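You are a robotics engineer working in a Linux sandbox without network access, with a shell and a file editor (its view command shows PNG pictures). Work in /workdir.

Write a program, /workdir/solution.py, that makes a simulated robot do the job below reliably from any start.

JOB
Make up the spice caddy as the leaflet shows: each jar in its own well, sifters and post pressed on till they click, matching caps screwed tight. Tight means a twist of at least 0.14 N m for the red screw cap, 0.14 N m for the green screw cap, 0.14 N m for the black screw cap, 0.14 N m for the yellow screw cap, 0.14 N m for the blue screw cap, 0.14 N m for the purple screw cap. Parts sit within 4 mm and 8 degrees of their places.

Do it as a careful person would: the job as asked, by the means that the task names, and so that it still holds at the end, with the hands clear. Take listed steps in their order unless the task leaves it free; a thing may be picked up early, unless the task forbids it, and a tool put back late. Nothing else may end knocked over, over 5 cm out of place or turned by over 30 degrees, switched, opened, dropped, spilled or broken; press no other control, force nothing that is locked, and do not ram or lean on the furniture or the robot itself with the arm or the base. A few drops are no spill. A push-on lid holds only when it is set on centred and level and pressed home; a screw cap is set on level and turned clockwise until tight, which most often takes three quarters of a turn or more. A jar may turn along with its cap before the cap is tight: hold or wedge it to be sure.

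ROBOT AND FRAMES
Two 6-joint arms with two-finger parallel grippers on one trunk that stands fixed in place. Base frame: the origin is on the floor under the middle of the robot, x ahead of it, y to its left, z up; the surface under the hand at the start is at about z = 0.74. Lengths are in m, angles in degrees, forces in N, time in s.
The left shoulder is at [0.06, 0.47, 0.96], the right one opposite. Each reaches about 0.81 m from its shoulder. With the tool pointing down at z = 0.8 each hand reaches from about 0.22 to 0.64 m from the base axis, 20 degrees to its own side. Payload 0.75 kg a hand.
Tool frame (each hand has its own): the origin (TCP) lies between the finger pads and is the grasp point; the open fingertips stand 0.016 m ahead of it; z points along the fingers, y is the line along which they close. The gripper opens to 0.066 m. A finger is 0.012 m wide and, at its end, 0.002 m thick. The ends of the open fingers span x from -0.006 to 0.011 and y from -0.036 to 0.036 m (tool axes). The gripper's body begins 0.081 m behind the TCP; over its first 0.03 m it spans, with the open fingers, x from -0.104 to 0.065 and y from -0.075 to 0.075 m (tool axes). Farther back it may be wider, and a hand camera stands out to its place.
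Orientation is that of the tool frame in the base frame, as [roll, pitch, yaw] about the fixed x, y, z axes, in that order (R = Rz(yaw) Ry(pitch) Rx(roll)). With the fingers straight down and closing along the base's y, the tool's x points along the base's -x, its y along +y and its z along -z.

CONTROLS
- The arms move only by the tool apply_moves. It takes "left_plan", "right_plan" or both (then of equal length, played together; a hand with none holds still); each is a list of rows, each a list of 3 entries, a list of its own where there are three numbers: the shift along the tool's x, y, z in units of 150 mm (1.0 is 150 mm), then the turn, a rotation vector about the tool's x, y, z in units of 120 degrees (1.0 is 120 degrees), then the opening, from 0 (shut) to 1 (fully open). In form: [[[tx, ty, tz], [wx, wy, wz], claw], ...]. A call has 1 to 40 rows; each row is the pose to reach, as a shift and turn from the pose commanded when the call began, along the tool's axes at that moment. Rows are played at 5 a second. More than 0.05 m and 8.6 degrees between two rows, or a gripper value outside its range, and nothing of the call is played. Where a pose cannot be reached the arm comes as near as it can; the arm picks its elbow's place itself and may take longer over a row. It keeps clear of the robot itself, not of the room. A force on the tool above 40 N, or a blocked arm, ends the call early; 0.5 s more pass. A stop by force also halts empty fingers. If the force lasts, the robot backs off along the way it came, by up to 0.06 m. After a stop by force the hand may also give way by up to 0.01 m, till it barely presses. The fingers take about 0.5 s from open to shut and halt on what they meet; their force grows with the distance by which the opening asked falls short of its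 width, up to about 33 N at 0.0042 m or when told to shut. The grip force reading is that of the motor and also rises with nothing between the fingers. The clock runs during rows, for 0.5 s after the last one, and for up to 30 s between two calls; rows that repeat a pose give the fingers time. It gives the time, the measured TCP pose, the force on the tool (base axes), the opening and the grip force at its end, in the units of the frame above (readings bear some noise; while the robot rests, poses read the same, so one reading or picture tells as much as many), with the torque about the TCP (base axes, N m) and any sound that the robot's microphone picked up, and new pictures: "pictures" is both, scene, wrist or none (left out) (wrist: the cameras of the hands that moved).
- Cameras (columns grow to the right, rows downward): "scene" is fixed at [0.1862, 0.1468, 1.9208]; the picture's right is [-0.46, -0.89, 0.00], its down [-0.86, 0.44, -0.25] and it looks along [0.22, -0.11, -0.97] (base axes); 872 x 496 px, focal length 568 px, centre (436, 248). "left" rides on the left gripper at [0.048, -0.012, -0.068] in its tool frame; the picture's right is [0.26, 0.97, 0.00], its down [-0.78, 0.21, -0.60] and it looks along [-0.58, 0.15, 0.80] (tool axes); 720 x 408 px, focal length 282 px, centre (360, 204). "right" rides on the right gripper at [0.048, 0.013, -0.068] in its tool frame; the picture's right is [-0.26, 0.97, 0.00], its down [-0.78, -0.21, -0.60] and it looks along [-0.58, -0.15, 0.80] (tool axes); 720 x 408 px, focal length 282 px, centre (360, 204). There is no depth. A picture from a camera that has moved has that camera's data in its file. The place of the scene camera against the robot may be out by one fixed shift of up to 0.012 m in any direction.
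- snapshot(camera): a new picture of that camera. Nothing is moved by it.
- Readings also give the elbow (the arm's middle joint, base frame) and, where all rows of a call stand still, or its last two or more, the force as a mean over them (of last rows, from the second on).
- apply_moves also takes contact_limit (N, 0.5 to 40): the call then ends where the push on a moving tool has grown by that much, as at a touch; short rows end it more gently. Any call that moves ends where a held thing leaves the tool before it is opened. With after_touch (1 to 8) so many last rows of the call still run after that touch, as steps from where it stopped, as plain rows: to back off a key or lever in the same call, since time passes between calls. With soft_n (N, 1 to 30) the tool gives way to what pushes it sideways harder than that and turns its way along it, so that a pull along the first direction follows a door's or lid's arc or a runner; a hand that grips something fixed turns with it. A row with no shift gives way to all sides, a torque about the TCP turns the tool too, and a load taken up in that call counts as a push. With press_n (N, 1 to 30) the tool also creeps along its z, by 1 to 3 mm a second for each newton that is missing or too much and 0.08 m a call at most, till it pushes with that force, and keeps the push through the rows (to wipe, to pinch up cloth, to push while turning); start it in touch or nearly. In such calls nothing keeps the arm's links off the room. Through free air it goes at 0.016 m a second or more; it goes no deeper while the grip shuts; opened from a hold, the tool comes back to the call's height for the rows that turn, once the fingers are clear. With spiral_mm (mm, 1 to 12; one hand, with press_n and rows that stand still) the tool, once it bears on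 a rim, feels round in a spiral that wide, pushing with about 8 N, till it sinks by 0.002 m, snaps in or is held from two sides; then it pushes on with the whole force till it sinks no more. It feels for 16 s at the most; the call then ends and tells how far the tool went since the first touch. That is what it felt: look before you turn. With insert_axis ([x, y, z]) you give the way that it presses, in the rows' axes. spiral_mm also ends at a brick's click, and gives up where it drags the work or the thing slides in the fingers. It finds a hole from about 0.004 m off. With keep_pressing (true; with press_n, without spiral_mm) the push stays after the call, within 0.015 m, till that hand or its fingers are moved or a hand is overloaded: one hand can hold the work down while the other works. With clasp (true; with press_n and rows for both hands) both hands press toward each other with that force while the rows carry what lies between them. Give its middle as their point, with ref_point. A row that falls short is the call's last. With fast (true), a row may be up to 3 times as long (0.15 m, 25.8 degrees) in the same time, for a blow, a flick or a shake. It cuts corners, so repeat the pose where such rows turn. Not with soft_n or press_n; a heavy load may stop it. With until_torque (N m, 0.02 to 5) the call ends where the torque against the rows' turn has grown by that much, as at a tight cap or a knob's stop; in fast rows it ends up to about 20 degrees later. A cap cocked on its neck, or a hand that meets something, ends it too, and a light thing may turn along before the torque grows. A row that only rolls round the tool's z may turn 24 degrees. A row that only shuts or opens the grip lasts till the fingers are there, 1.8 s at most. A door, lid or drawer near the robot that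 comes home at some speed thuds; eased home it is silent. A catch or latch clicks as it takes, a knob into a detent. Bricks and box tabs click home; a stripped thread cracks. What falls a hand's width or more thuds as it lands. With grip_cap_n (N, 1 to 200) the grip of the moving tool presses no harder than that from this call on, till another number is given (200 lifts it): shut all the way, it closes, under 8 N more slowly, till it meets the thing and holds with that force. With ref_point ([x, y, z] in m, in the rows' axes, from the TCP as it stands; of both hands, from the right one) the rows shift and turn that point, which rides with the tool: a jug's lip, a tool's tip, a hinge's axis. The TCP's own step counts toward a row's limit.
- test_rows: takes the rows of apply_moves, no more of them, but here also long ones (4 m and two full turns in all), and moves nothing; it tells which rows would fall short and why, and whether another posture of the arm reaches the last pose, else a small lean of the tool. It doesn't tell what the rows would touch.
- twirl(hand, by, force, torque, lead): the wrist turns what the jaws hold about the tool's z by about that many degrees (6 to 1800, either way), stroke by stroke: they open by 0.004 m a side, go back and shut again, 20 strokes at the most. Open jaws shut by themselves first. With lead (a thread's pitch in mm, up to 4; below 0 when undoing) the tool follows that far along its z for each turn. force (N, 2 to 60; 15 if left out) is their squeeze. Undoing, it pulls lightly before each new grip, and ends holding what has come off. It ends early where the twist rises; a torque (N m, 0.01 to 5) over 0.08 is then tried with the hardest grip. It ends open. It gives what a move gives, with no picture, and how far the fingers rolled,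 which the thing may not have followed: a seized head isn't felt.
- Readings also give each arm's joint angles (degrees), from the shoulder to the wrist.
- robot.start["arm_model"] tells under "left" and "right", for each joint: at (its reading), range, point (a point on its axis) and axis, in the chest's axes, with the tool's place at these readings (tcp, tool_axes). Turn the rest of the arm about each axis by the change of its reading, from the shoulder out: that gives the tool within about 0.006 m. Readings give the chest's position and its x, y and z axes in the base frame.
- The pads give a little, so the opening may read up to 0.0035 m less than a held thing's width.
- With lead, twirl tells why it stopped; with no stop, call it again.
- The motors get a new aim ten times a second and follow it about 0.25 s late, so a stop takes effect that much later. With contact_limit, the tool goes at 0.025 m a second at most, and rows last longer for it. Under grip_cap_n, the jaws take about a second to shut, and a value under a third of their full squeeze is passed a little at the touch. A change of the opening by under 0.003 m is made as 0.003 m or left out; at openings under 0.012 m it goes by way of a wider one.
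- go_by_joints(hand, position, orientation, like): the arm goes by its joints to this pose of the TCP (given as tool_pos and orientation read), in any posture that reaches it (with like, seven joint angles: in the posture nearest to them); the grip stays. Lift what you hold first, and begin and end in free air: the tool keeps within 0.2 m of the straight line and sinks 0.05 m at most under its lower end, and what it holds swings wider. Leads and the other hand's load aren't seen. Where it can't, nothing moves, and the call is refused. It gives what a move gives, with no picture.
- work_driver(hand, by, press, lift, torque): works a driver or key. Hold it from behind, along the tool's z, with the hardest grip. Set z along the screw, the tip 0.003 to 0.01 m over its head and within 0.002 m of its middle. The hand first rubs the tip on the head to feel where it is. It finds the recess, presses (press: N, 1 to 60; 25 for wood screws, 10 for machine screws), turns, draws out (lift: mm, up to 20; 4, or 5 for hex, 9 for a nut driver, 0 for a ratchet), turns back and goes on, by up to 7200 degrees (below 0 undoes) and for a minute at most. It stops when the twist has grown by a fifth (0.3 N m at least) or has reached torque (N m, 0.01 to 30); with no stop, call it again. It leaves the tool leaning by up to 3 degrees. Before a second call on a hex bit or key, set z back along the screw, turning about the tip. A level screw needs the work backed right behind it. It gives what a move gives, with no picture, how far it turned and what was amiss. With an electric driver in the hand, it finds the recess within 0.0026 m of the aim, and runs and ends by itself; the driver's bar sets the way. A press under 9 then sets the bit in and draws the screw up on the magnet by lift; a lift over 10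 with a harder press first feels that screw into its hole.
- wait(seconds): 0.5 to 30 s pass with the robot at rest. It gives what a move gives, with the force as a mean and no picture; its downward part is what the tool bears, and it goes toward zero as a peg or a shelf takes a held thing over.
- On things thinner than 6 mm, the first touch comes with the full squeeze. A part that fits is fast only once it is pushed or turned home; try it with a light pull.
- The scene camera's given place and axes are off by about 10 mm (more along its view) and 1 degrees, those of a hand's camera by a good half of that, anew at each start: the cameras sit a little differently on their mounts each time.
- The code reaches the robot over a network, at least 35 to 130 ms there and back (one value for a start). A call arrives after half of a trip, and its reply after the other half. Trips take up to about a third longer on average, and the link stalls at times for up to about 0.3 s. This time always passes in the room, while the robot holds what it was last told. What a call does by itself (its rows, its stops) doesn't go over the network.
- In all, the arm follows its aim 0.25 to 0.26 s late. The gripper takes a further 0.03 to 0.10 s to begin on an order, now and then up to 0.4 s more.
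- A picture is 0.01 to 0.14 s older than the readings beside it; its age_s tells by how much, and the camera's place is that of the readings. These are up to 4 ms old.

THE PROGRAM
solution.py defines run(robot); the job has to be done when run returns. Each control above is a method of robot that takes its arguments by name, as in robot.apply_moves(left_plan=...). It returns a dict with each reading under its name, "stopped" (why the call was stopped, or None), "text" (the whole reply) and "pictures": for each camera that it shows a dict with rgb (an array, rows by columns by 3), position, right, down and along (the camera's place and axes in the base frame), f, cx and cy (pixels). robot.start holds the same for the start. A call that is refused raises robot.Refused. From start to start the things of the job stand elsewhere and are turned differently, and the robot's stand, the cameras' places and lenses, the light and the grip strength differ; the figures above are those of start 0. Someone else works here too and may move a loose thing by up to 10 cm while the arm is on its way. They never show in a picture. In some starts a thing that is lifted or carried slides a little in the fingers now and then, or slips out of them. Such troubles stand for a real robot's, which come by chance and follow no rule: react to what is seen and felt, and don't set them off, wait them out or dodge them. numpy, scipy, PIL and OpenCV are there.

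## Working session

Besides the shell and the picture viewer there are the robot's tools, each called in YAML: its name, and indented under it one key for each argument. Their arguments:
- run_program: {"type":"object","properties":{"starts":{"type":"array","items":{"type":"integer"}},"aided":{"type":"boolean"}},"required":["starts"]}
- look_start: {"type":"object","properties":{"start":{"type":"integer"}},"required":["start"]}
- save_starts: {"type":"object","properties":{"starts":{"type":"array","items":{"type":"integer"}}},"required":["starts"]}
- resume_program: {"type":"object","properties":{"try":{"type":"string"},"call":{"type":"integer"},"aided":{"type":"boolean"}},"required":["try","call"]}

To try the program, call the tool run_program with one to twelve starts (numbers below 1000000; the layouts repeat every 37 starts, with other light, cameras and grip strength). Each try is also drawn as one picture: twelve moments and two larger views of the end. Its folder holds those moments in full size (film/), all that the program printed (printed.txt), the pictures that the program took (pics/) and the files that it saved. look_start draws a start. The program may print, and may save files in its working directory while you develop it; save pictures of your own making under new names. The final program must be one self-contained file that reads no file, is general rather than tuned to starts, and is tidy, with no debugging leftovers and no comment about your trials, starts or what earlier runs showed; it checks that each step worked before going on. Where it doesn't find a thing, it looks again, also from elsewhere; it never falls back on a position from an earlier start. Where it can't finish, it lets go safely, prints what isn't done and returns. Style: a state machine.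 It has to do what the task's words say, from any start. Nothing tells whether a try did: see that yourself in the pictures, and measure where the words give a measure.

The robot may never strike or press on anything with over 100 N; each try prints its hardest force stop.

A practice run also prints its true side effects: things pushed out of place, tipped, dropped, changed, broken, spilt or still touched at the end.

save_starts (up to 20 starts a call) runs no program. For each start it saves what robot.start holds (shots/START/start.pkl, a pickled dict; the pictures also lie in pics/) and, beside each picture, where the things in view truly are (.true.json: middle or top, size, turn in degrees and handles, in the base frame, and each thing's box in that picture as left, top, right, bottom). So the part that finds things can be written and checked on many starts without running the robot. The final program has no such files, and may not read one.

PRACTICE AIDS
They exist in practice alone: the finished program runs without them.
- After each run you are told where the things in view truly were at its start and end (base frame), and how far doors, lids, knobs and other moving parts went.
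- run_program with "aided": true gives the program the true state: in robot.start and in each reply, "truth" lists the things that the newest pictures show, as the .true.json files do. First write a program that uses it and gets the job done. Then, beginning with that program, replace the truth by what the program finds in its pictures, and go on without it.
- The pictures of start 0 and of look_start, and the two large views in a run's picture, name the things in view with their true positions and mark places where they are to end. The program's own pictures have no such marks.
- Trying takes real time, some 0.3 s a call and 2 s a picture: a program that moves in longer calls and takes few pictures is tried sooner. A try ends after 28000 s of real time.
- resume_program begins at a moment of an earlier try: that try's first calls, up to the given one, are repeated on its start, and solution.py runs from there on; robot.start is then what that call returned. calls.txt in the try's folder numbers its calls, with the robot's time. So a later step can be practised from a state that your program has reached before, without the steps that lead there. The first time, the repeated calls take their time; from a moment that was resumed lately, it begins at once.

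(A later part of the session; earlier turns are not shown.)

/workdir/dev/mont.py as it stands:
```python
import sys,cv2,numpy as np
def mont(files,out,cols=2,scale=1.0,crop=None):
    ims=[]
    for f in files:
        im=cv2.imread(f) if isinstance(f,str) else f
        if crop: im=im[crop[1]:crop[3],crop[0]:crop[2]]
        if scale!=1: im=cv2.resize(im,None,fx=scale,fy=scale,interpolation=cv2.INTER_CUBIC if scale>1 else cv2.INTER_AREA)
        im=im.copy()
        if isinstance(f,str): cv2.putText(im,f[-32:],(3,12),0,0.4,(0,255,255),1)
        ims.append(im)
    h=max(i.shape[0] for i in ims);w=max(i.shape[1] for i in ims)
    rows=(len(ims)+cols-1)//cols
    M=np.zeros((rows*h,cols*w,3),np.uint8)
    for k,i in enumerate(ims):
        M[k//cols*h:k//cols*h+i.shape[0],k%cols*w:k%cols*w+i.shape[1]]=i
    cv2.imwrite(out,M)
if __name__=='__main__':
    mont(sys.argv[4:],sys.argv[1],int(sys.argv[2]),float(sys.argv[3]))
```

```bash
cd /workdir && cat src/f_plan.py
```

```text
# ---------------------------------------------------------------- the room

# Solids of each kind of thing: middle, half size and the radius of the upright edges.
SOLIDS = {
    "jar": [((0, 0, JAR_BODY / 2), (JAR_HALF, JAR_HALF, JAR_BODY / 2), .004), ((0, 0, .093), (.019, .019, .011), .019)],
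    "sifter": [((0, 0, SIFTER_TOP / 2), (SIFTER_RADIUS, SIFTER_RADIUS, SIFTER_TOP / 2), SIFTER_RADIUS)],
    "cap": [((0, 0, CAP_TOP / 2), (CAP_RADIUS, CAP_RADIUS, CAP_TOP / 2), CAP_RADIUS)],
    "post": [((0, 0, .014), (.016, .016, .014), .016), ((0, 0, .07), (.009, .009, .05), .009),
             ((0, 0, .13), (.016, .016, .014), .016)],
    "caddy": [((0, 0, CADDY_TOP / 2), (*CADDY_HALF, CADDY_TOP / 2), 0), ((0, 0, PIN_TOP / 2), (.006, .006, PIN_TOP / 2), 0)],
    "pad": [((0, 0, 0), (*PAD_HALF, PAD - 0.003), .012)],
    "leaflet": [((.12 + x / 2, 0, z / 2), (.12 - x / 2, LEAFLET_HALF[1] + .015, z / 2), 0)
                for z in (.03, .06, .09, .13, .18, .26) for x in [0.85 * (z - .03) * np.tan(LEAFLET_LEAN)]],
}
TALLEST = TABLE + PAD + JAR_TOP
SIGHT = 0.08


def box_distance(points, middle, half, corner=0.0):
    beyond = abs(points - middle) - half + (corner, corner, 0)
    level = norm(np.maximum(beyond[..., :2], 0), axis=-1) + np.minimum(beyond[..., :2].max(-1), 0) - corner
    height = beyond[..., 2]
    return np.hypot(np.maximum(level, 0), np.maximum(height, 0)) + np.minimum(np.maximum(level, height), 0)


def distance_to(kind, points):
    return np.min([box_distance(points, *solid) for solid in SOLIDS[kind]], 0)


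class Part:
    """A thing on the table; its pose is None while it is in a hand or not known."""

    def __init__(self, kind, name="", pose=None):
        self.kind, self.name, self.pose = kind, name, pose
        self.last_seen, self.done, self.moves, self.failures = None, False, 0, 0

    def __str__(self):
        return f"{self.name.lower()} {self.kind}".strip()

    @property
    def centre(self):
        return centre_of(self.kind, self.pose)


class Room:
    """What is known of the table and the things on it."""

    def __init__(self):
        self.front, self.wall = 0.2, 0.59
        self.caddy, self.leaflet, self.pads = Part("caddy"), Part("leaflet", pose=shift(0.66, 0.08, TABLE)), []
        self.loose = [Part(kind, name) for kind in ("jar", "sifter", "cap") for name in SPICES] + [Part("post")]

    def part(self, kind, name):
        return next(p for p in self.loose if (p.kind, p.name) == (kind, name))

    def things(self, without=()):
        return [p for p in (self.caddy, self.leaflet, *self.loose) if p.pose is not None and p not in without]

    def distances(self, points, without=(), ground=True):
        """From each point to the nearest obstacle, up to SIGHT. The table may be all but touched."""
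        x, y, z = np.moveaxis(points, -1, 0)
        fixed = [np.full(x.shape, SIGHT), self.wall + 0.004 - y,
                 box_distance(points, (self.front, self.wall, 1.015), (0.265, 0.052, 0.02)),
                 box_distance(points, (0, 0, 0), (0.175, 1, 0.845)),
                 np.maximum(y - self.wall + TABLE_WIDTH + 0.05, z - TALLEST)]
        nearest = np.min(fixed + [z - TABLE + 0.003] * ground, 0)
        for thing in self.things(without) + self.pads * ground:
            size = SIGHT + max(norm(np.abs(middle) + half) for middle, half, _ in SOLIDS[thing.kind])
            near = (abs(x - thing.pose[0, 3]) < size) & (abs(y - thing.pose[1, 3]) < size) & (z < thing.pose[2, 3] + size)
            if near.any():
                nearest[near] = np.minimum(nearest[near], distance_to(thing.kind, carry(inv(thing.pose), points[near])))
        return nearest

    def clearance(self, arm, joints, opening, without=(), load=None):
        """How near the arm comes to anything at each posture; load holds points that ride with the tool."""
        points, radii = arm_points(arm, joints, opening, load)
        return (self.distances(points, without) - radii).min(-1)

    def ground(self, points):
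        """The height of the table or pad under points."""
        under = [box_distance(carry(inv(pad.pose), points) * (1, 1, 0), *SOLIDS["pad"][0]) < 0 for pad in self.pads]
        return TABLE + PAD * np.any(under + [np.zeros(points.shape[:-1], bool)], 0)


@lru_cache(None)
def hand_model():
    """Points on the hand (tool frame), how each goes along y with the opening, and their radii."""
    sections = np.array(FINGER_SECTIONS)[::-1]
    finger = []
    for z in (.016, .009, .001, -.008, -.018, -.029, -.041, -.055, -.069):
        low, high, thick = (np.interp(z, sections[:, 0], sections[:, k]) for k in (1, 2, 3))
        finger += [(low, 0, z), (high, 0, z), (low, .7 * thick, z), (high, .7 * thick, z), ((low + high) / 2, thick, z)]
    body = np.r_[grid((-.026, .026), np.linspace(-.075, .075, 7), (-.081,)), grid((-.026, .026), (-.075, .075), (-.106,)),
                 grid((.04, .065), (-.036, -.012, .012, .036), (-.066,)), grid((.067,), (-.036, .036), (-.095,)),
                 grid((-.104, -.083, -.062), (-.023, .023), (-.098,)), grid((-.104,), (-.023, .023), (-.137,))]
    wrist = grid((0,), (0,), (-.125, -.16, -.2))
    counts = [len(finger), len(finger), len(body), len(wrist)]
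    return (np.r_[finger, np.multiply(finger, (1, -1, 1)), body, wrist],
            np.repeat([0.5, -0.5, 0, 0], counts)[:, None] * (0, 1, 0), np.repeat([0, 0, 0, 0.036], counts))


def arm_points(arm, joints, opening, load=None):
    """Balls that cover the hand, its load and the forearm at each posture: middles and radii."""
    points, spread, radii = hand_model()
    poses = arm.tool_at(joints)
    wrist, elbow = carry(poses, -UP * HAND)[:, None], elbow_of(arm.side, joints)[:, None]
    groups = [carry(poses, points + spread * np.reshape(opening, (-1, 1, 1))),
              wrist + (elbow - wrist) * np.linspace(0.15, 1, 6)[:, None],
              carry(poses, np.zeros((0, 3)) if load is None else load)]
    return np.concatenate(groups, 1), np.r_[radii, np.full(6, 0.034), np.zeros(groups[2].shape[1])]


def load_of(arm):
    return carry(arm.in_hand, hull_of(arm.held.kind)) if arm.held else None


def route(room, arm, goal, lowest=0.0):
    """A clear path of joint readings to the goal's, no higher than it needs to be, or None."""
    ends, load, opening = np.array([arm.read, goal]), load_of(arm), max(arm.width, arm.claw * WIDEST)
    poses, at_ends = arm.tool_at(ends), room.clearance(arm, ends, opening, load=load)

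    def climb(pose, height):
        top = arm.within_reach(shift(z=max(0, height - pose[2, 3])) @ pose)
        return np.clip(arm.joints_for(between(pose, top, 4)), JOINT_LOW, JOINT_HIGH)

    best, best_margin = None, -0.018
    heights = np.arange(max(poses[:, 2, 3].min(), lowest), 1.1, 0.03)
    for tucked, height in itertools.product((False, True), np.r_[heights, 1.1]):
        rise, fall = climb(poses[0], height), climb(poses[1], height)[::-1]
        middle = (rise[-1] + fall[0]) / 2
        if tucked:
            middle[1:5] = inverse(arm.side, frame(pointing(0), np.r_[arm.shoulder[:2] + (0.36, 0), height]))[1:5]
        path = in_steps(np.r_[ends[:1], rise, [middle], fall, ends[1:]], rad(1))
        travel = norm(np.diff(carry(arm.tool_at(path), grid((-.1, .1), (0,), (0, .05))), axis=0), axis=2).max(1)
        samples = resampled(np.c_[path, np.r_[0, np.cumsum(travel)]], travel / 0.015)
        gone = samples[:, 6]
        needed = np.minimum(0.022, np.minimum(at_ends[0] + gone * 0.15, at_ends[1] + gone[::-1] * 0.15) - 0.004)
        clear = room.clearance(arm, samples[:, :6], opening, load=load)
        margin = (clear - needed).min()
        if margin >= 0:
            return path
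        if margin > best_margin and clear.min() > min(0.004, *at_ends) - 0.002:
            best, best_margin = path, margin
    return best


# ---------------------------------------------------------------- grasps and places

class Grasps:
    """The ways to hold one kind of part: tool poses in its frame, openings and costs."""

    def __init__(self, kind):
        rows = []

        def add(spins, pitches, spot, pinch, width, cost, cants=(0,)):
            for spin, pitch, cant, spare in itertools.product(rad(spins), pitches, cants, (0.021, 0.01)):
                rotation = turn(2, spin) @ turn(1, np.pi - rad(pitch))
                square, canted = (frame(rotation @ turn(0, rad(c)), spot) @ shift(*-np.array(pinch)) for c in (0, cant))
                rows.append((canted, square, width, min(WIDEST, width + spare), abs(pitch),
                             cost(pitch) + abs(cant) / 8 + (spare < 0.02) * 0.9))

        all_round, square_on = np.arange(0, 360, 15), np.arange(0, 360, 90)
        leans = np.array([0, 10, -10, 20, -20, 30, -30, 42, -42])
        if kind == "jar":
            def awkward(pitch):
                return abs(pitch) / 40 + 2.5 * (-65 < pitch < 0)
            add(square_on, np.arange(-30, 31, 15), UP * 0.072, TCP, 2 * JAR_HALF, awkward)
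            add(square_on, np.r_[-135:-29:15, 30:136:15], UP * 0.058, TCP, 2 * JAR_HALF, awkward, (0, 12, -12))
        elif kind == "sifter":
            add(all_round, leans, UP * 0.0075, (0.0025, 0, 0.0112), 2 * SIFTER_RADIUS, lambda p: (p / 25) ** 2)
        elif kind == "cap":
            add(all_round, leans, UP * 0.015, (0.001, 0, 0.004), 2 * CAP_RADIUS, lambda p: (p / 25) ** 2)
        elif kind == "post":
            pitches = np.r_[-120:-14:15, 0:121:15]
            add(all_round, pitches, UP * 0.13, (0.001, 0, 0.004), 0.032, lambda p: abs(p) / 90 + 0.5 * (p < 0))
            for height, depth in itertools.product((0.05, 0.072), (0.003, 0.011)):
                add(all_round, pitches[abs(pitches) >= 60], UP * height, (0.002, 0, depth), 0.017, lambda p: 1 + 80 * depth)
        else:
            add((90, 270), leans, (-0.04, -0.046, CADDY_TOP - 0.001), TCP, 0.035, lambda p: (p / 30) ** 2)
        self.poses, self.squared, self.widths, self.openings, self.pitches, self.costs = map(np.array, zip(*rows))


grasps_of = lru_cache(None)(Grasps)
BACK_OFF = {"jar": 0.065, "sifter": 0.04, "cap": 0.05, "post": 0.05, "caddy": 0.05}
SINK = {"jar": CADDY_TOP - WELL_FLOOR, "sifter": 0.009, "cap": 0.018, "post": PIN_TOP - CADDY_TOP, "caddy": 0.0}
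STEEPEST_FIT = {"jar": 46, "sifter": 31, "cap": 31, "post": 61, "caddy": 90}


def posture_cost(arm, poses):
    """Small for tool poses that the arm takes with ease, infinite for those it cannot take."""
    joints = arm.joints_for(poses)
    spare, lean = deg(joint_room(joints)), 180 - tilt_of(poses)
    cost = np.maximum(0, 1 - spare / 12) + (np.maximum(0, lean - 35) / 25) ** 2 + (joints[..., 3] / 2.5) ** 2
    return np.where((spare > 2) & (lean < 68), cost + 0.1 * abs(joints[..., 5]), np.inf)


def crowding_cost(room, arm, poses, backs, openings, without):
    """The cost of coming near things on the straight ways between tool poses and poses farther back."""
    clear = np.min([room.clearance(arm, arm.joints_for(poses + (backs - poses) * t), openings, without)
                    for t in (0, 0.3, 0.65, 1)], 0)
    tips = np.minimum(0.012, arm_points(arm, arm.joints_for(poses), openings)[0][..., 2].min(1)
                      - room.ground(poses[:, :3, 3]) + 0.003)
    return np.where(clear > 0.002, (np.maximum(0, np.maximum(tips, 0.005) - clear) / 0.005) ** 2, np.inf)


def best_place(room, arm, part, holds, seat, avoid=()):
    """The cheapest way to put a part on its seat, or else down: (cost, hold's index, the part's pose).

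    holds are tool poses in the part's frame, with the widths and the costs of these grips.
    """
    goals, prices = resting_places(room, arm, part, avoid) if seat is None else seated_poses(part.kind, seat)
    without = [part] + [p for p in room.loose if seat is not None and p.done and p.name == part.name]
    poses = goals[None] @ holds[0][:, None]
    costs = holds[2][:, None] + prices + posture_cost(arm, poses)
    costs[~arm.reaches(shift(z=0.012 + SINK[part.kind] * (seat is not None)) @ poses)] = np.inf
    order, best = np.argsort(costs, axis=None)[:min(np.isfinite(costs).sum(), 1200)], (np.inf, 0, None)
    for start in range(0, len(order), 100):
        i, j = np.unravel_index(order[start:start + 100], costs.shape)
        if costs[i[0], j[0]] >= best[0] - 0.1:
            break
        total = costs[i, j] + crowding_cost(room, arm, poses[i, j], shift(z=0.05) @ poses[i, j], holds[1][i] + 0.01, without)
        if total.min() < best[0]:
            best = total.min(), i[total.argmin()], goals[j[total.argmin()]]
    return best


def usable_grasps(room, arm, part):
    """The indices and costs of the best grasps by which the arm can take the part as it lies."""
    grasps = grasps_of(part.kind)
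    poses = part.pose @ grasps.poses
    backs = poses @ shift(z=-BACK_OFF[part.kind])
    costs = np.where(arm.reaches(backs), grasps.costs + posture_cost(arm, poses), np.inf)
    chosen = np.argsort(costs)[:np.isfinite(costs).sum()]
    for some in np.array_split(chosen, len(chosen) // 150 + 1) if len(chosen) else ():
        costs[some] += crowding_cost(room, arm, poses[some], backs[some], grasps.openings[some], [part])
    chosen = np.argsort(costs)[:min(np.isfinite(costs).sum(), 80)]
    return chosen, costs[chosen]


def spun(pose, count):
    return pose @ frame(turn(2, np.arange(count) * 2 * np.pi / count))


def resting_places(room, arm, part, avoid=()):
    """Free, level places from which the left hand can fit the part, as poses and costs."""
    spots = grid(np.arange(room.front + 0.04, 0.68, 0.02), np.arange(-0.4, room.wall - 0.085, 0.02), (TABLE,))
    spots = spots[norm((spots - arm.shoulder)[:, :2], axis=1) < 0.7]
    spots[:, 2] = room.ground(spots)
    outward = (spots - SHOULDERS["left"]) * (1, 1, 0)
    radius, bearing = norm(outward, axis=1), np.arctan2(outward[:, 1], outward[:, 0])
    lying = frame(turn(1, -np.pi / 2), UP * hull_of(part.kind)[:, 0].max()) @ shift(z=-HEIGHTS[part.kind] / 2)
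    attitudes = {"jar": [(np.eye(4), 16, 3), (lying, 4, 7)], "post": [(lying, 24, 5)]}.get(part.kind, [(np.eye(4), 12, 3)])
    poses, costs = [np.zeros((0, 4, 4))], [[]]
    for attitude, count, price in attitudes:
        for heading in (0, 0.6, -0.6) if attitude is lying else (0,):
            places = frame(turn(2, bearing + heading), spots) @ attitude
            core = carry(places, np.outer(np.linspace(0.15, 0.85, 3), UP) * HEIGHTS[part.kind])
            around = (core[:, :, None] + turn(2, np.arange(8) * np.pi / 4)[:, :, 0] * 0.034).reshape(len(spots), -1, 3)
            free = np.min([room.distances(core, [part], ground=False)]
                          + [distance_to("caddy", carry(inv(pose), core)) - 0.015 for pose in avoid], 0).min(1)
            away = norm(spots - part.last_seen, axis=1)
            cost = (price + 40 * (SIGHT - free) + 0.5 * away + np.minimum(12 * np.maximum(0, radius - 0.5), 3)
                    + 20 * np.maximum(0, 0.33 + 0.09 * (attitude is lying) - radius) + 0.3 * abs(heading))
            good = ((free > 0.038) & (np.ptp(room.ground(around), axis=1) == 0) & (around[..., 0].min(1) > room.front)
                    & ((radius < 0.64) | (len(avoid) > 0)))
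            for k in np.flatnonzero(good)[np.argsort(cost[good])][:60:3]:
                poses.append(spun(places[k], count))
                costs.append(np.full(count, cost[k]))
    return np.concatenate(poses), np.concatenate(costs)


def seated_poses(kind, seat):
    poses = spun(seat, {"jar": 4, "caddy": 1}.get(kind, 24))
    return poses, np.zeros(len(poses))


def plan_move(room, arms, part, seat, avoid=()):
    """How to take the part to its seat, or else to a handier place: (arm, grasp's index, seat or None)."""
    grasps, plans = grasps_of(part.kind), []
    usable = [(arm, *usable_grasps(room, arm, part)) for arm in arms]
    for to_seat in (True, False) if seat is not None else (False,):
        for arm, chosen, costs in (u for u in usable if len(u[1])):
            if to_seat:
                costs = np.where(grasps.pitches[chosen] < STEEPEST_FIT[part.kind], costs, np.inf)
            cost, i, _ = best_place(room, arm, part, (grasps.squared[chosen], grasps.widths[chosen], costs),
                                    seat if to_seat else None, avoid)
            if np.isfinite(cost):
                plans.append((cost, arm, chosen[i], seat if to_seat else None))
        if part.kind == "caddy" or (plans and (part.moves or min(plan[0] for plan in plans) < 4)):
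            break
    D("plans", str(part), [(round(float(c), 1), a.side, int(grasps.pitches[g]), s is not None) for c, a, g, s in plans])  #D
    return min(plans, key=lambda plan: plan[0])[1:] if plans else None


def well_reach(poses):
    """For caddy poses, the distance from the left shoulder to the farthest well."""
    return norm((carry(poses, list(WELLS.values())) - SHOULDERS["left"])[..., :2], axis=-1).max(-1)


WELL_REACH = 0.583


def caddy_berth(room):
    """Where to slide the caddy so that the left hand can point straight down at every well."""
    start, best = room.caddy.pose, (np.inf, None)
    yaw = yaw_of(start)
    options = grid(np.arange(room.front + 0.09, 0.56, 0.005), np.arange(-0.02, 0.26, 0.005),
                   yaw + np.clip(-np.pi / 2 - yaw, -rad(20), rad(20)) * np.array([0, 0.5, 1]))
    poses = frame(turn(2, options[:, 2]), np.c_[options[:, :2], np.full(len(options), TABLE)])
    rims = carry(poses, hull_of("caddy")[::2] * (1, 1, 0))
    gaps = np.min([distance_to("pad", carry(inv(pad.pose), rims)).min(1) for pad in room.pads]
                  + [rims[..., 0].min(1) - room.front + 0.005], 0)
    costs = (10 * norm(poses[:, :3, 3] - start[:3, 3], axis=1) + abs(options[:, 2] - yaw) + 150 * np.maximum(0, 0.016 - gaps)
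             + 150 * np.maximum(0, well_reach(poses) - WELL_REACH + 0.012))
    costs[(gaps < 0.002) | (well_reach(poses) > WELL_REACH)] = np.inf
    for k in np.argsort(costs)[:min(150, np.isfinite(costs).sum())]:
        cost = costs[k] + 0.4 * len(in_the_way(room, poses[k]))
        if cost < best[0]:
            best = cost, poses[k]
    return best[1]


def in_the_way(room, berth):
    """The loose parts that the caddy would meet on its way to the berth."""
    track, parts = inv(between(room.caddy.pose, berth, 8)), []
    for part in room.loose:
        if part.pose is not None:
            gaps = distance_to("caddy", carry(track @ part.pose, hull_of(part.kind)) * (1, 1, 0) + UP * 0.02).min(1)
            if gaps.min() < np.clip(gaps[0] - 0.002, 0.004, 0.014):
                parts.append(part)
    return parts


# ---------------------------------------------------------------- where to look from

def glances(points):
    """Points to be seen, each from four sides: the points and the directions to see them from."""
    sides = unit(turn(2, np.arange(4) * np.pi / 2 + np.pi / 4)[:, :, 0] + UP * 0.9)
    return np.repeat(points, 4, 0), np.tile(sides, (len(points), 1))


def sight_of(view, cameras, points, sides, free):
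    """How well cameras like the view's, at these poses, would show each point from its side."""
    pixels = np.int32(np.clip(view.project(inv(cameras), points), 0, np.array(free.shape[::-1]) - 1))
    rays = cameras[:, None, :3, 3] - points
    distance = norm(rays, axis=2)
    facing = np.maximum(0, (rays * sides).sum(2) / distance)
    return free[pixels[..., 1], pixels[..., 0]] * facing ** 4 * np.minimum(1, 0.18 / distance) ** 3


def vantage(room, arm, sample, targets, seen, lowest, chance, haste):
    """A path to where the arm's camera adds most to what the seen views show of the targets."""
    points, sides = targets
    shown = sum((sight_of(v, v.camera[None], points, sides, v.free)[0] for v in seen), np.zeros(len(points)))
    wanted, count, load = np.exp(-3 * (shown - shown.min())), 2500, load_of(arm)
    free = cv2.erode(sample.free, np.ones((21, 21)))
    if load is not None:
        cv2.fillConvexPoly(free, cv2.convexHull(np.int32(sample.project(inv(arm.mount), load))), 0)
    picked = chance.choice(len(points), count, p=wanted / wanted.sum())
    eyes = points[picked] + unit(sides[picked] + chance.normal(0, 0.35, (count, 3))) * chance.uniform(0.14, 0.3, (count, 1))
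    rotations = pointing(*chance.uniform((-np.pi, 0, -np.pi), (np.pi, rad(40), np.pi), (count, 3)).T)
    poses = frame(rotations, eyes - rotations @ arm.mount[:3, 3])
    poses[:, 2, 3] = np.maximum(poses[:, 2, 3], lowest + 0.035)
    joints = arm.joints_for(poses)
    joints = joints[(joint_room(joints) > rad(6)) & (abs(joints[:, 3]) < rad(70))][:500]
    gains = sight_of(sample, arm.tool_at(joints) @ arm.mount, points, sides, free) @ wanted
    joints = joints[np.argsort(-gains / (1 + haste * abs(joints - arm.read).max(1)))][:80]
    for goal in joints[room.clearance(arm, joints, WIDEST, load=load) > 0.025][:6]:
        path = route(room, arm, goal, lowest + 0.035)
        if path is not None:
            return path
    return None
```

```bash
cd /workdir && cat dev/p1.py dev/h.py; ls dev runs v | head -120
```

```text
import pickle,sys,time,glob,json
from types import SimpleNamespace as NS
D=lambda *a:V and print(*a);V='v' in sys.argv
for f in sorted(glob.glob('/workdir/src/[a-f]_*.py')): exec(compile(open(f).read(),f,'exec'))
np.set_printoptions(suppress=True,linewidth=200)
R=pickle.load(open('dev/rooms.pkl','rb'));st=pickle.load(open('shots/0/start.pkl','rb'))
def sim(room):
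    arms=[Arm(NS(start=st),h) for h in SHOULDERS];out=[]
    def go(arm,G):
        q=arm.joints_for(arm.within_reach(G));p=route(room,arm,q);arm.read=q
        if p is None: out.append('NOROUTE')
    def move(part,seat,avoid=()):
        part.last_seen=part.centre;p=plan_move(room,arms,part,seat,avoid)
        if p is None: out.append(f'FAIL {part} {part.centre.round(2)} t{tilt_of(part.pose):.0f}');part.pose=seat if part.kind=='caddy' or seat is not None else None;return True
        arm,g,s=p;G=grasps_of(part.kind);arm.width=G.openings[g];arm.claw=arm.width/WIDEST;go(arm,part.pose@G.poses[g]@shift(z=-BACK_OFF[part.kind]))
        if part.kind=='caddy': part.pose=seat;out.append(f'caddy{G.pitches[g]}');return True
        arm.read=arm.joints_for(arm.within_reach(shift(z=.03)@part.pose@G.poses[g]));part.pose=None;arm.held=part;arm.in_hand=inv(G.squared[g]);arm.width=G.widths[g];arm.claw=0
        c,_,goal=best_place(room,arm,part,(G.squared[[g]],G.widths[[g]],np.zeros(1)),s,avoid)
        go(arm,shift(z=.025+SINK[part.kind]*(s is not None))@goal@G.squared[g]);arm.held=None;part.pose=goal;part.moves+=1
        arm.read=arm.joints_for(arm.within_reach(goal@G.squared[g]@shift(z=-BACK_OFF[part.kind])))
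        out.append(f"{part.kind[0]}{part.name[:2].lower() if part.kind=='jar' else ''}{arm.side[0].upper()}{G.pitches[g]}{'' if s is not None else '>' if tilt_of(goal)<5 else '_'}");return s is not None
    if well_reach(room.caddy.pose)>WELL_REACH:
        b=caddy_berth(room)
        if b is None: return 'NO BERTH'
        out.append(f'{(b-room.caddy.pose)[:2,3].round(2)} {deg(yaw_of(b)-yaw_of(room.caddy.pose)):.0f} r{well_reach(b):.3f}')
        tr=between(room.caddy.pose,b,4)
        for p in in_the_way(room,b): move(p,None,tr)
        move(room.caddy,b)
    for p in room.loose:
        seat=room.caddy.pose@shift(*WELLS.get(p.name,np.zeros(3))+UP*dict(jar=WELL_FLOOR,sifter=.105,cap=.099,post=CADDY_TOP)[p.kind])
        if p.pose is None: p.pose=seat
        else:
            for i in range(4):
                if move(p,seat): break
        p.done=True
    return ' '.join(out)
for s,r in R.items():
    if sys.argv[1:] and str(s) not in sys.argv: continue
    room=Room();room.front,room.wall=r['edges'];room.leaflet.pose=r['leaflet'];room.pads=[Part('pad',pose=p) for p in r['pads']]
    for k,n,p in r['parts']: (room.caddy if k=='caddy' else room.part(k,n)).pose=p
    t=time.time();print(s,sim(room),'%.0fs'%(time.time()-t))
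import pickle,sys,time,glob
sys.path.insert(0,'/workdir/dev')
from mont import mont
for f in sorted(glob.glob('/workdir/src/[a-d]_*.py')): exec(compile(open(f).read(),f,'exec'))
np.set_printoptions(suppress=True,linewidth=200)
ERROR_SPREAD=np.r_[.016,.008,.008,.05,.025,.035,[.007]*3,.004,.004,.006,.004,.007,1e-5,.004,.003,.002]
def rpose(r,h):
    a=rad(r[h+'_orientation']);return frame(turn(2,a[2])@turn(1,a[1])@turn(0,a[0]),r[h+'_tool_pos'])
class FA:
    def __init__(s,r,h):
        s.side=h;s.errors=np.zeros(len(ERROR_SPREAD));s.blur=.8;p=r['pictures'][h]
        u,_,v=np.linalg.svd(np.c_[p['right'],p['down'],p['along']]);s.given=inv(rpose(r,h))@frame(u@v,p['position'])
    mount=property(lambda s:s.given@from_twist(s.errors[6:12]))
    def tool_at(s,q): return s.camera_at(q,s.errors)@inv(s.mount)
    def camera_at(s,q,e): return shift(*SHOULDERS[s.side])@from_twist(e[12:])@shift(*-SHOULDERS[s.side])@forward(s.side,q+e[:6])@s.given@from_twist(e[6:12])
    def view(s,r):
        s.read=inverse(s.side,rpose(r,s.side));s.width=r[s.side+'_width'];return View(s,r['pictures'][s.side])
COL=dict(zip(SPICES,'purple blue yellow black green red'.split()))
STARTS=[38,39,44,45,46,48,50,54,57,60]
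def load(s):
    L=pickle.load(open(f'/workdir/runs/015_start{s}/log.pkl','rb'));A={h:FA(L[0],h) for h in SHOULDERS};V={}
    for i,r in enumerate(L):
        for h in A:
            if h in r['pictures'] and i: V[i,h[0]]=A[h].view(r)
    try: W=pickle.load(open(f'/workdir/dev/words_{s}.pkl','rb'))
    except OSError:
        W={k:read_words(v.grey,.8) for k,v in V.items()};pickle.dump(W,open(f'/workdir/dev/words_{s}.pkl','wb'))
    for k in V: V[k].words=W[k]
    TR={}
    for r in L:
        for t in r.get('truth',[]): TR[t['name'] if 'sifter' not in t['name'] else 'sifter%.2f%.2f'%tuple(t['centre'][:2])]=t
    return L,A,V,TR

def cal(s):
    L,A,V,TR=load(s);d=pickle.load(open('/workdir/dev/corr.pkl','rb'))[s];S=[]
    for i,k,q,K,rows,_ in d['S']:
        e=Evidence(V[k]);e.rows=rows[rows[:,6]>.4];S.append((i,e))
    P=calibrate(list(A.values()),d['P'],S)
    for v in V.values(): v.place()
    return L,A,V,TR,dict(zip(d['names'],P)),dict(zip(d['names'],d['P']))
def crop(v,pose,kind,name,size=300,fit=None,half=None):
    C=inv(v.camera)@pose;c=v.project(C,[UP*HEIGHTS[kind]/2])[0];r=(half or max(HEIGHTS[kind]*.62,.035))*282/carry(C,UP*HEIGHTS[kind]/2)[2];k=size/2/r
    A=np.array([[k,0,size/2-k*c[0]],[0,k,size/2-k*c[1]]]);im=cv2.warpAffine(v.rgb[...,::-1],A,(size,size),flags=cv2.INTER_CUBIC)
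    im=np.uint8(np.clip(im*(230/np.percentile(im,99)),0,255));eye=inv(C)[:3,3]
    pts=(label_outline(eye) if kind=='jar' else turned_outline(PROFILES[kind],eye))[0]
    for p in v.project(C,pts)@A[:,:2].T+A[:,2]: cv2.circle(im,(round(p[0]),round(p[1])),1,(0,255,0),-1)
    return im
dev:
M1.pkl
V5.pkl
W5.pkl
__pycache__
arm0.py
boot.py
cal0.py
cal_6.pkl
collect.py
corr.pkl
exp.py
found.pkl
g1.py
g2.py
g3.py
g4.py
g5.py
h.py
j1.py
j2.py
j3.py
j4.py
kin0.py
mont.py
o1.py
p1.py
plot.py
rooms.pkl
show.py
t1.py
t10.py
t11.py
t2.py
t3.py
t4.py
t5.py
t6.py
t7.py
t8.py
t9.py
tex.pkl
views.pkl
vs.pkl
w1.py
w2.py
w3.py
w4.py
words.pkl
words_38.pkl
words_39.pkl
words_44.pkl
words_45.pkl
words_46.pkl
words_48.pkl
words_50.pkl
words_54.pkl
words_57.pkl
words_60.pkl

runs:
003_start0
004_start17
004_start19
004_start6
005_start0
005_start37
005_start74
006_start6
007_start6
008_start1
008_start6
009_start6
010_start6
011_start6
012_start6
013_start6
014_start6
015_start38
015_start39
015_start44
015_start45
015_start46
015_start48
015_start50
015_start54
015_start57
015_start60

v:
a.png
b.png
```

View /workdir/start0/pics/000_scene.png

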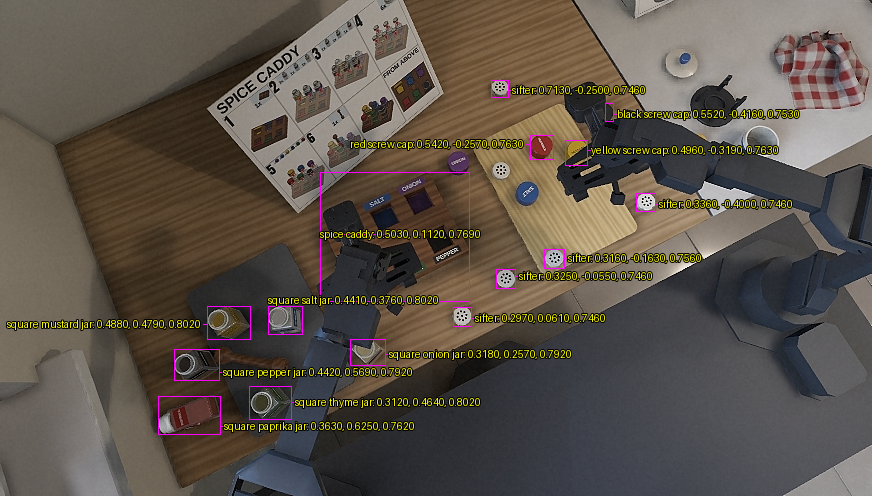

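```bash
cd /workdir && time python3 dev/p1.py
```

```text
38 [-0.15  0.05] 0 r0.570 jpeL45> cL10> caddy10 jonL0 jsaL105_ jsaL45 jmuL0 jpeL0 NOROUTE jthL0 jpaL120_ jpaL45 sR20 sR10> sL10 sR0> sL10 sR10 sR20 cL0 cR10> cL20 cR0> cL20 cR20 cR20 cR10> cL20 pL45 15s
39 [-0.1   0.07] 0 r0.572 jonL0> jsaL30> NOROUTE pL90_ NOROUTE caddy0 jonL0 jsaL0 jpeL0 jthL105_ jthL45 jpaL120_ jpaL45 sR0> sL0 sR10> sL0 sR0> sL0 sL0 sR0> sL0 sR0> sL0 cR42> cL0 cR42> cL0 cR0> cL0 cR20 cL10 cR0> cL0 pL75_ pL75_ pL75_ pL75_ 24s
44 [-0.16  0.08] -0 r0.572 NOROUTE jonL90_ NOROUTE jthL0> jpaL0> sL0> caddy10 NOROUTE jonL75_ jonL75_ jonL75_ jonL75_ jsaL0 jmuL0 jpeL30 jthL0 jpaL0 sR20 sR0> sL20 sL30 sL0 cR20 cR0> cL20 cR0> cL20 cR30 cR0> cL20 cR30> cL20 pL90_ pL90_ pL90_ pL90_ 18s
45 [-0.07  0.08] 0 r0.569 jsaL0> jpeL0> jthL0> caddy0 jonL0 jsaL0 jmuL0 jpeL0 jthL0 jpaL105_ NOROUTE NOROUTE jpaL45 sR10> sL10 sR0> sL20 sR10> sL10 sR20 sL10 sR20> sL10 cR20> cL10 cL0 cR0> cL0 cR20 cR0> cL0 cR10> cL0 pL45 19s
46 [-0.07  0.08] 0 r0.571 jsaL0> caddy0 jonL120_ jonL75_ NOROUTE jonL45 jsaL0 jpeL0 jthL120_ jthL45 jpaL0 sR0> sL20 sL0 sL0 sR20 cR0> cL0 cR0> cL0 cR0> cL0 cR30 cR10> cL0 cR0> cL0 pL90_ pL90_ pL90_ pL90_ 20s
48 [-0.11  0.02] 0 r0.569 jonL0> jsaL0> jpeL0> caddy0 jonL0 jsaL0 jpeL0 jthL0 jpaL0 sR20 sR0> sL10 sR0> sL10 sR10 sR20 sR10> sL10 cR20 cR0> cL10 cR0> cL10 cR10 cR30 cR10> cL10 pL120_ pL90_ pL90_ pL90_ 18s
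50 [-0.15  0.07] 1 r0.573 jthL0> jpaL0> sL10> caddy10 jsaL0 jmuL0 jthL0 jpaL0 sR20 sR0> sL10 sL0 sR10 sR30 sR0> sL10 cR20 cR30> cL10 cR0> cL10 cR10 cR20 pL90_ pL60 15s
54 [-0.18  0.09] -12 r0.571 jpeL0> jthL0> sR0> caddy20 jonL0 jsaL0 jmuL0 NOROUTE jpeL0 jthL0 jpaL15 sR20 sR0> sL20 sR0> sL20 sR10 sL20 cR20 cR10> cL20 cR0> cL20 cR10 cR30 cR30> cL20 pL75_ pL45 16s
57 [-0.12  0.03] 0 r0.568 jonL0> sL0> NOROUTE caddy0 jonL0 jsaL0 jmuL0 jpeL30 jthL0 jpaL105_ jpaL45 sR20 sR0> sL10 sR10> sL10 sL0 sR0> sL10 cR20 cR0> cL10 cR0> cL10 cR10 cR10> cL10 cR10> cL10 pL90_ pL105_ pL105_ pL105_ 22s
60 [-0.11  0.1 ] 0 r0.571 jsaL0> jthL60> jpaL0> sL0> cR0> FAIL post [0.59 0.22 0.76] t90 caddy10 jonL0 jsaL0 jmuL0 NOROUTE jpeL0 jthL0 jpaL0 sR0> sL20 sR10> sL20 sR0> sL20 sR10 sL0 sL20 cR0> cL20 cR30> cL20 cR0> cL20 cR10 cR0> cL20 cL10 17s
real	3m4.067s
user	3m0.682s
sys	0m0.849s
```

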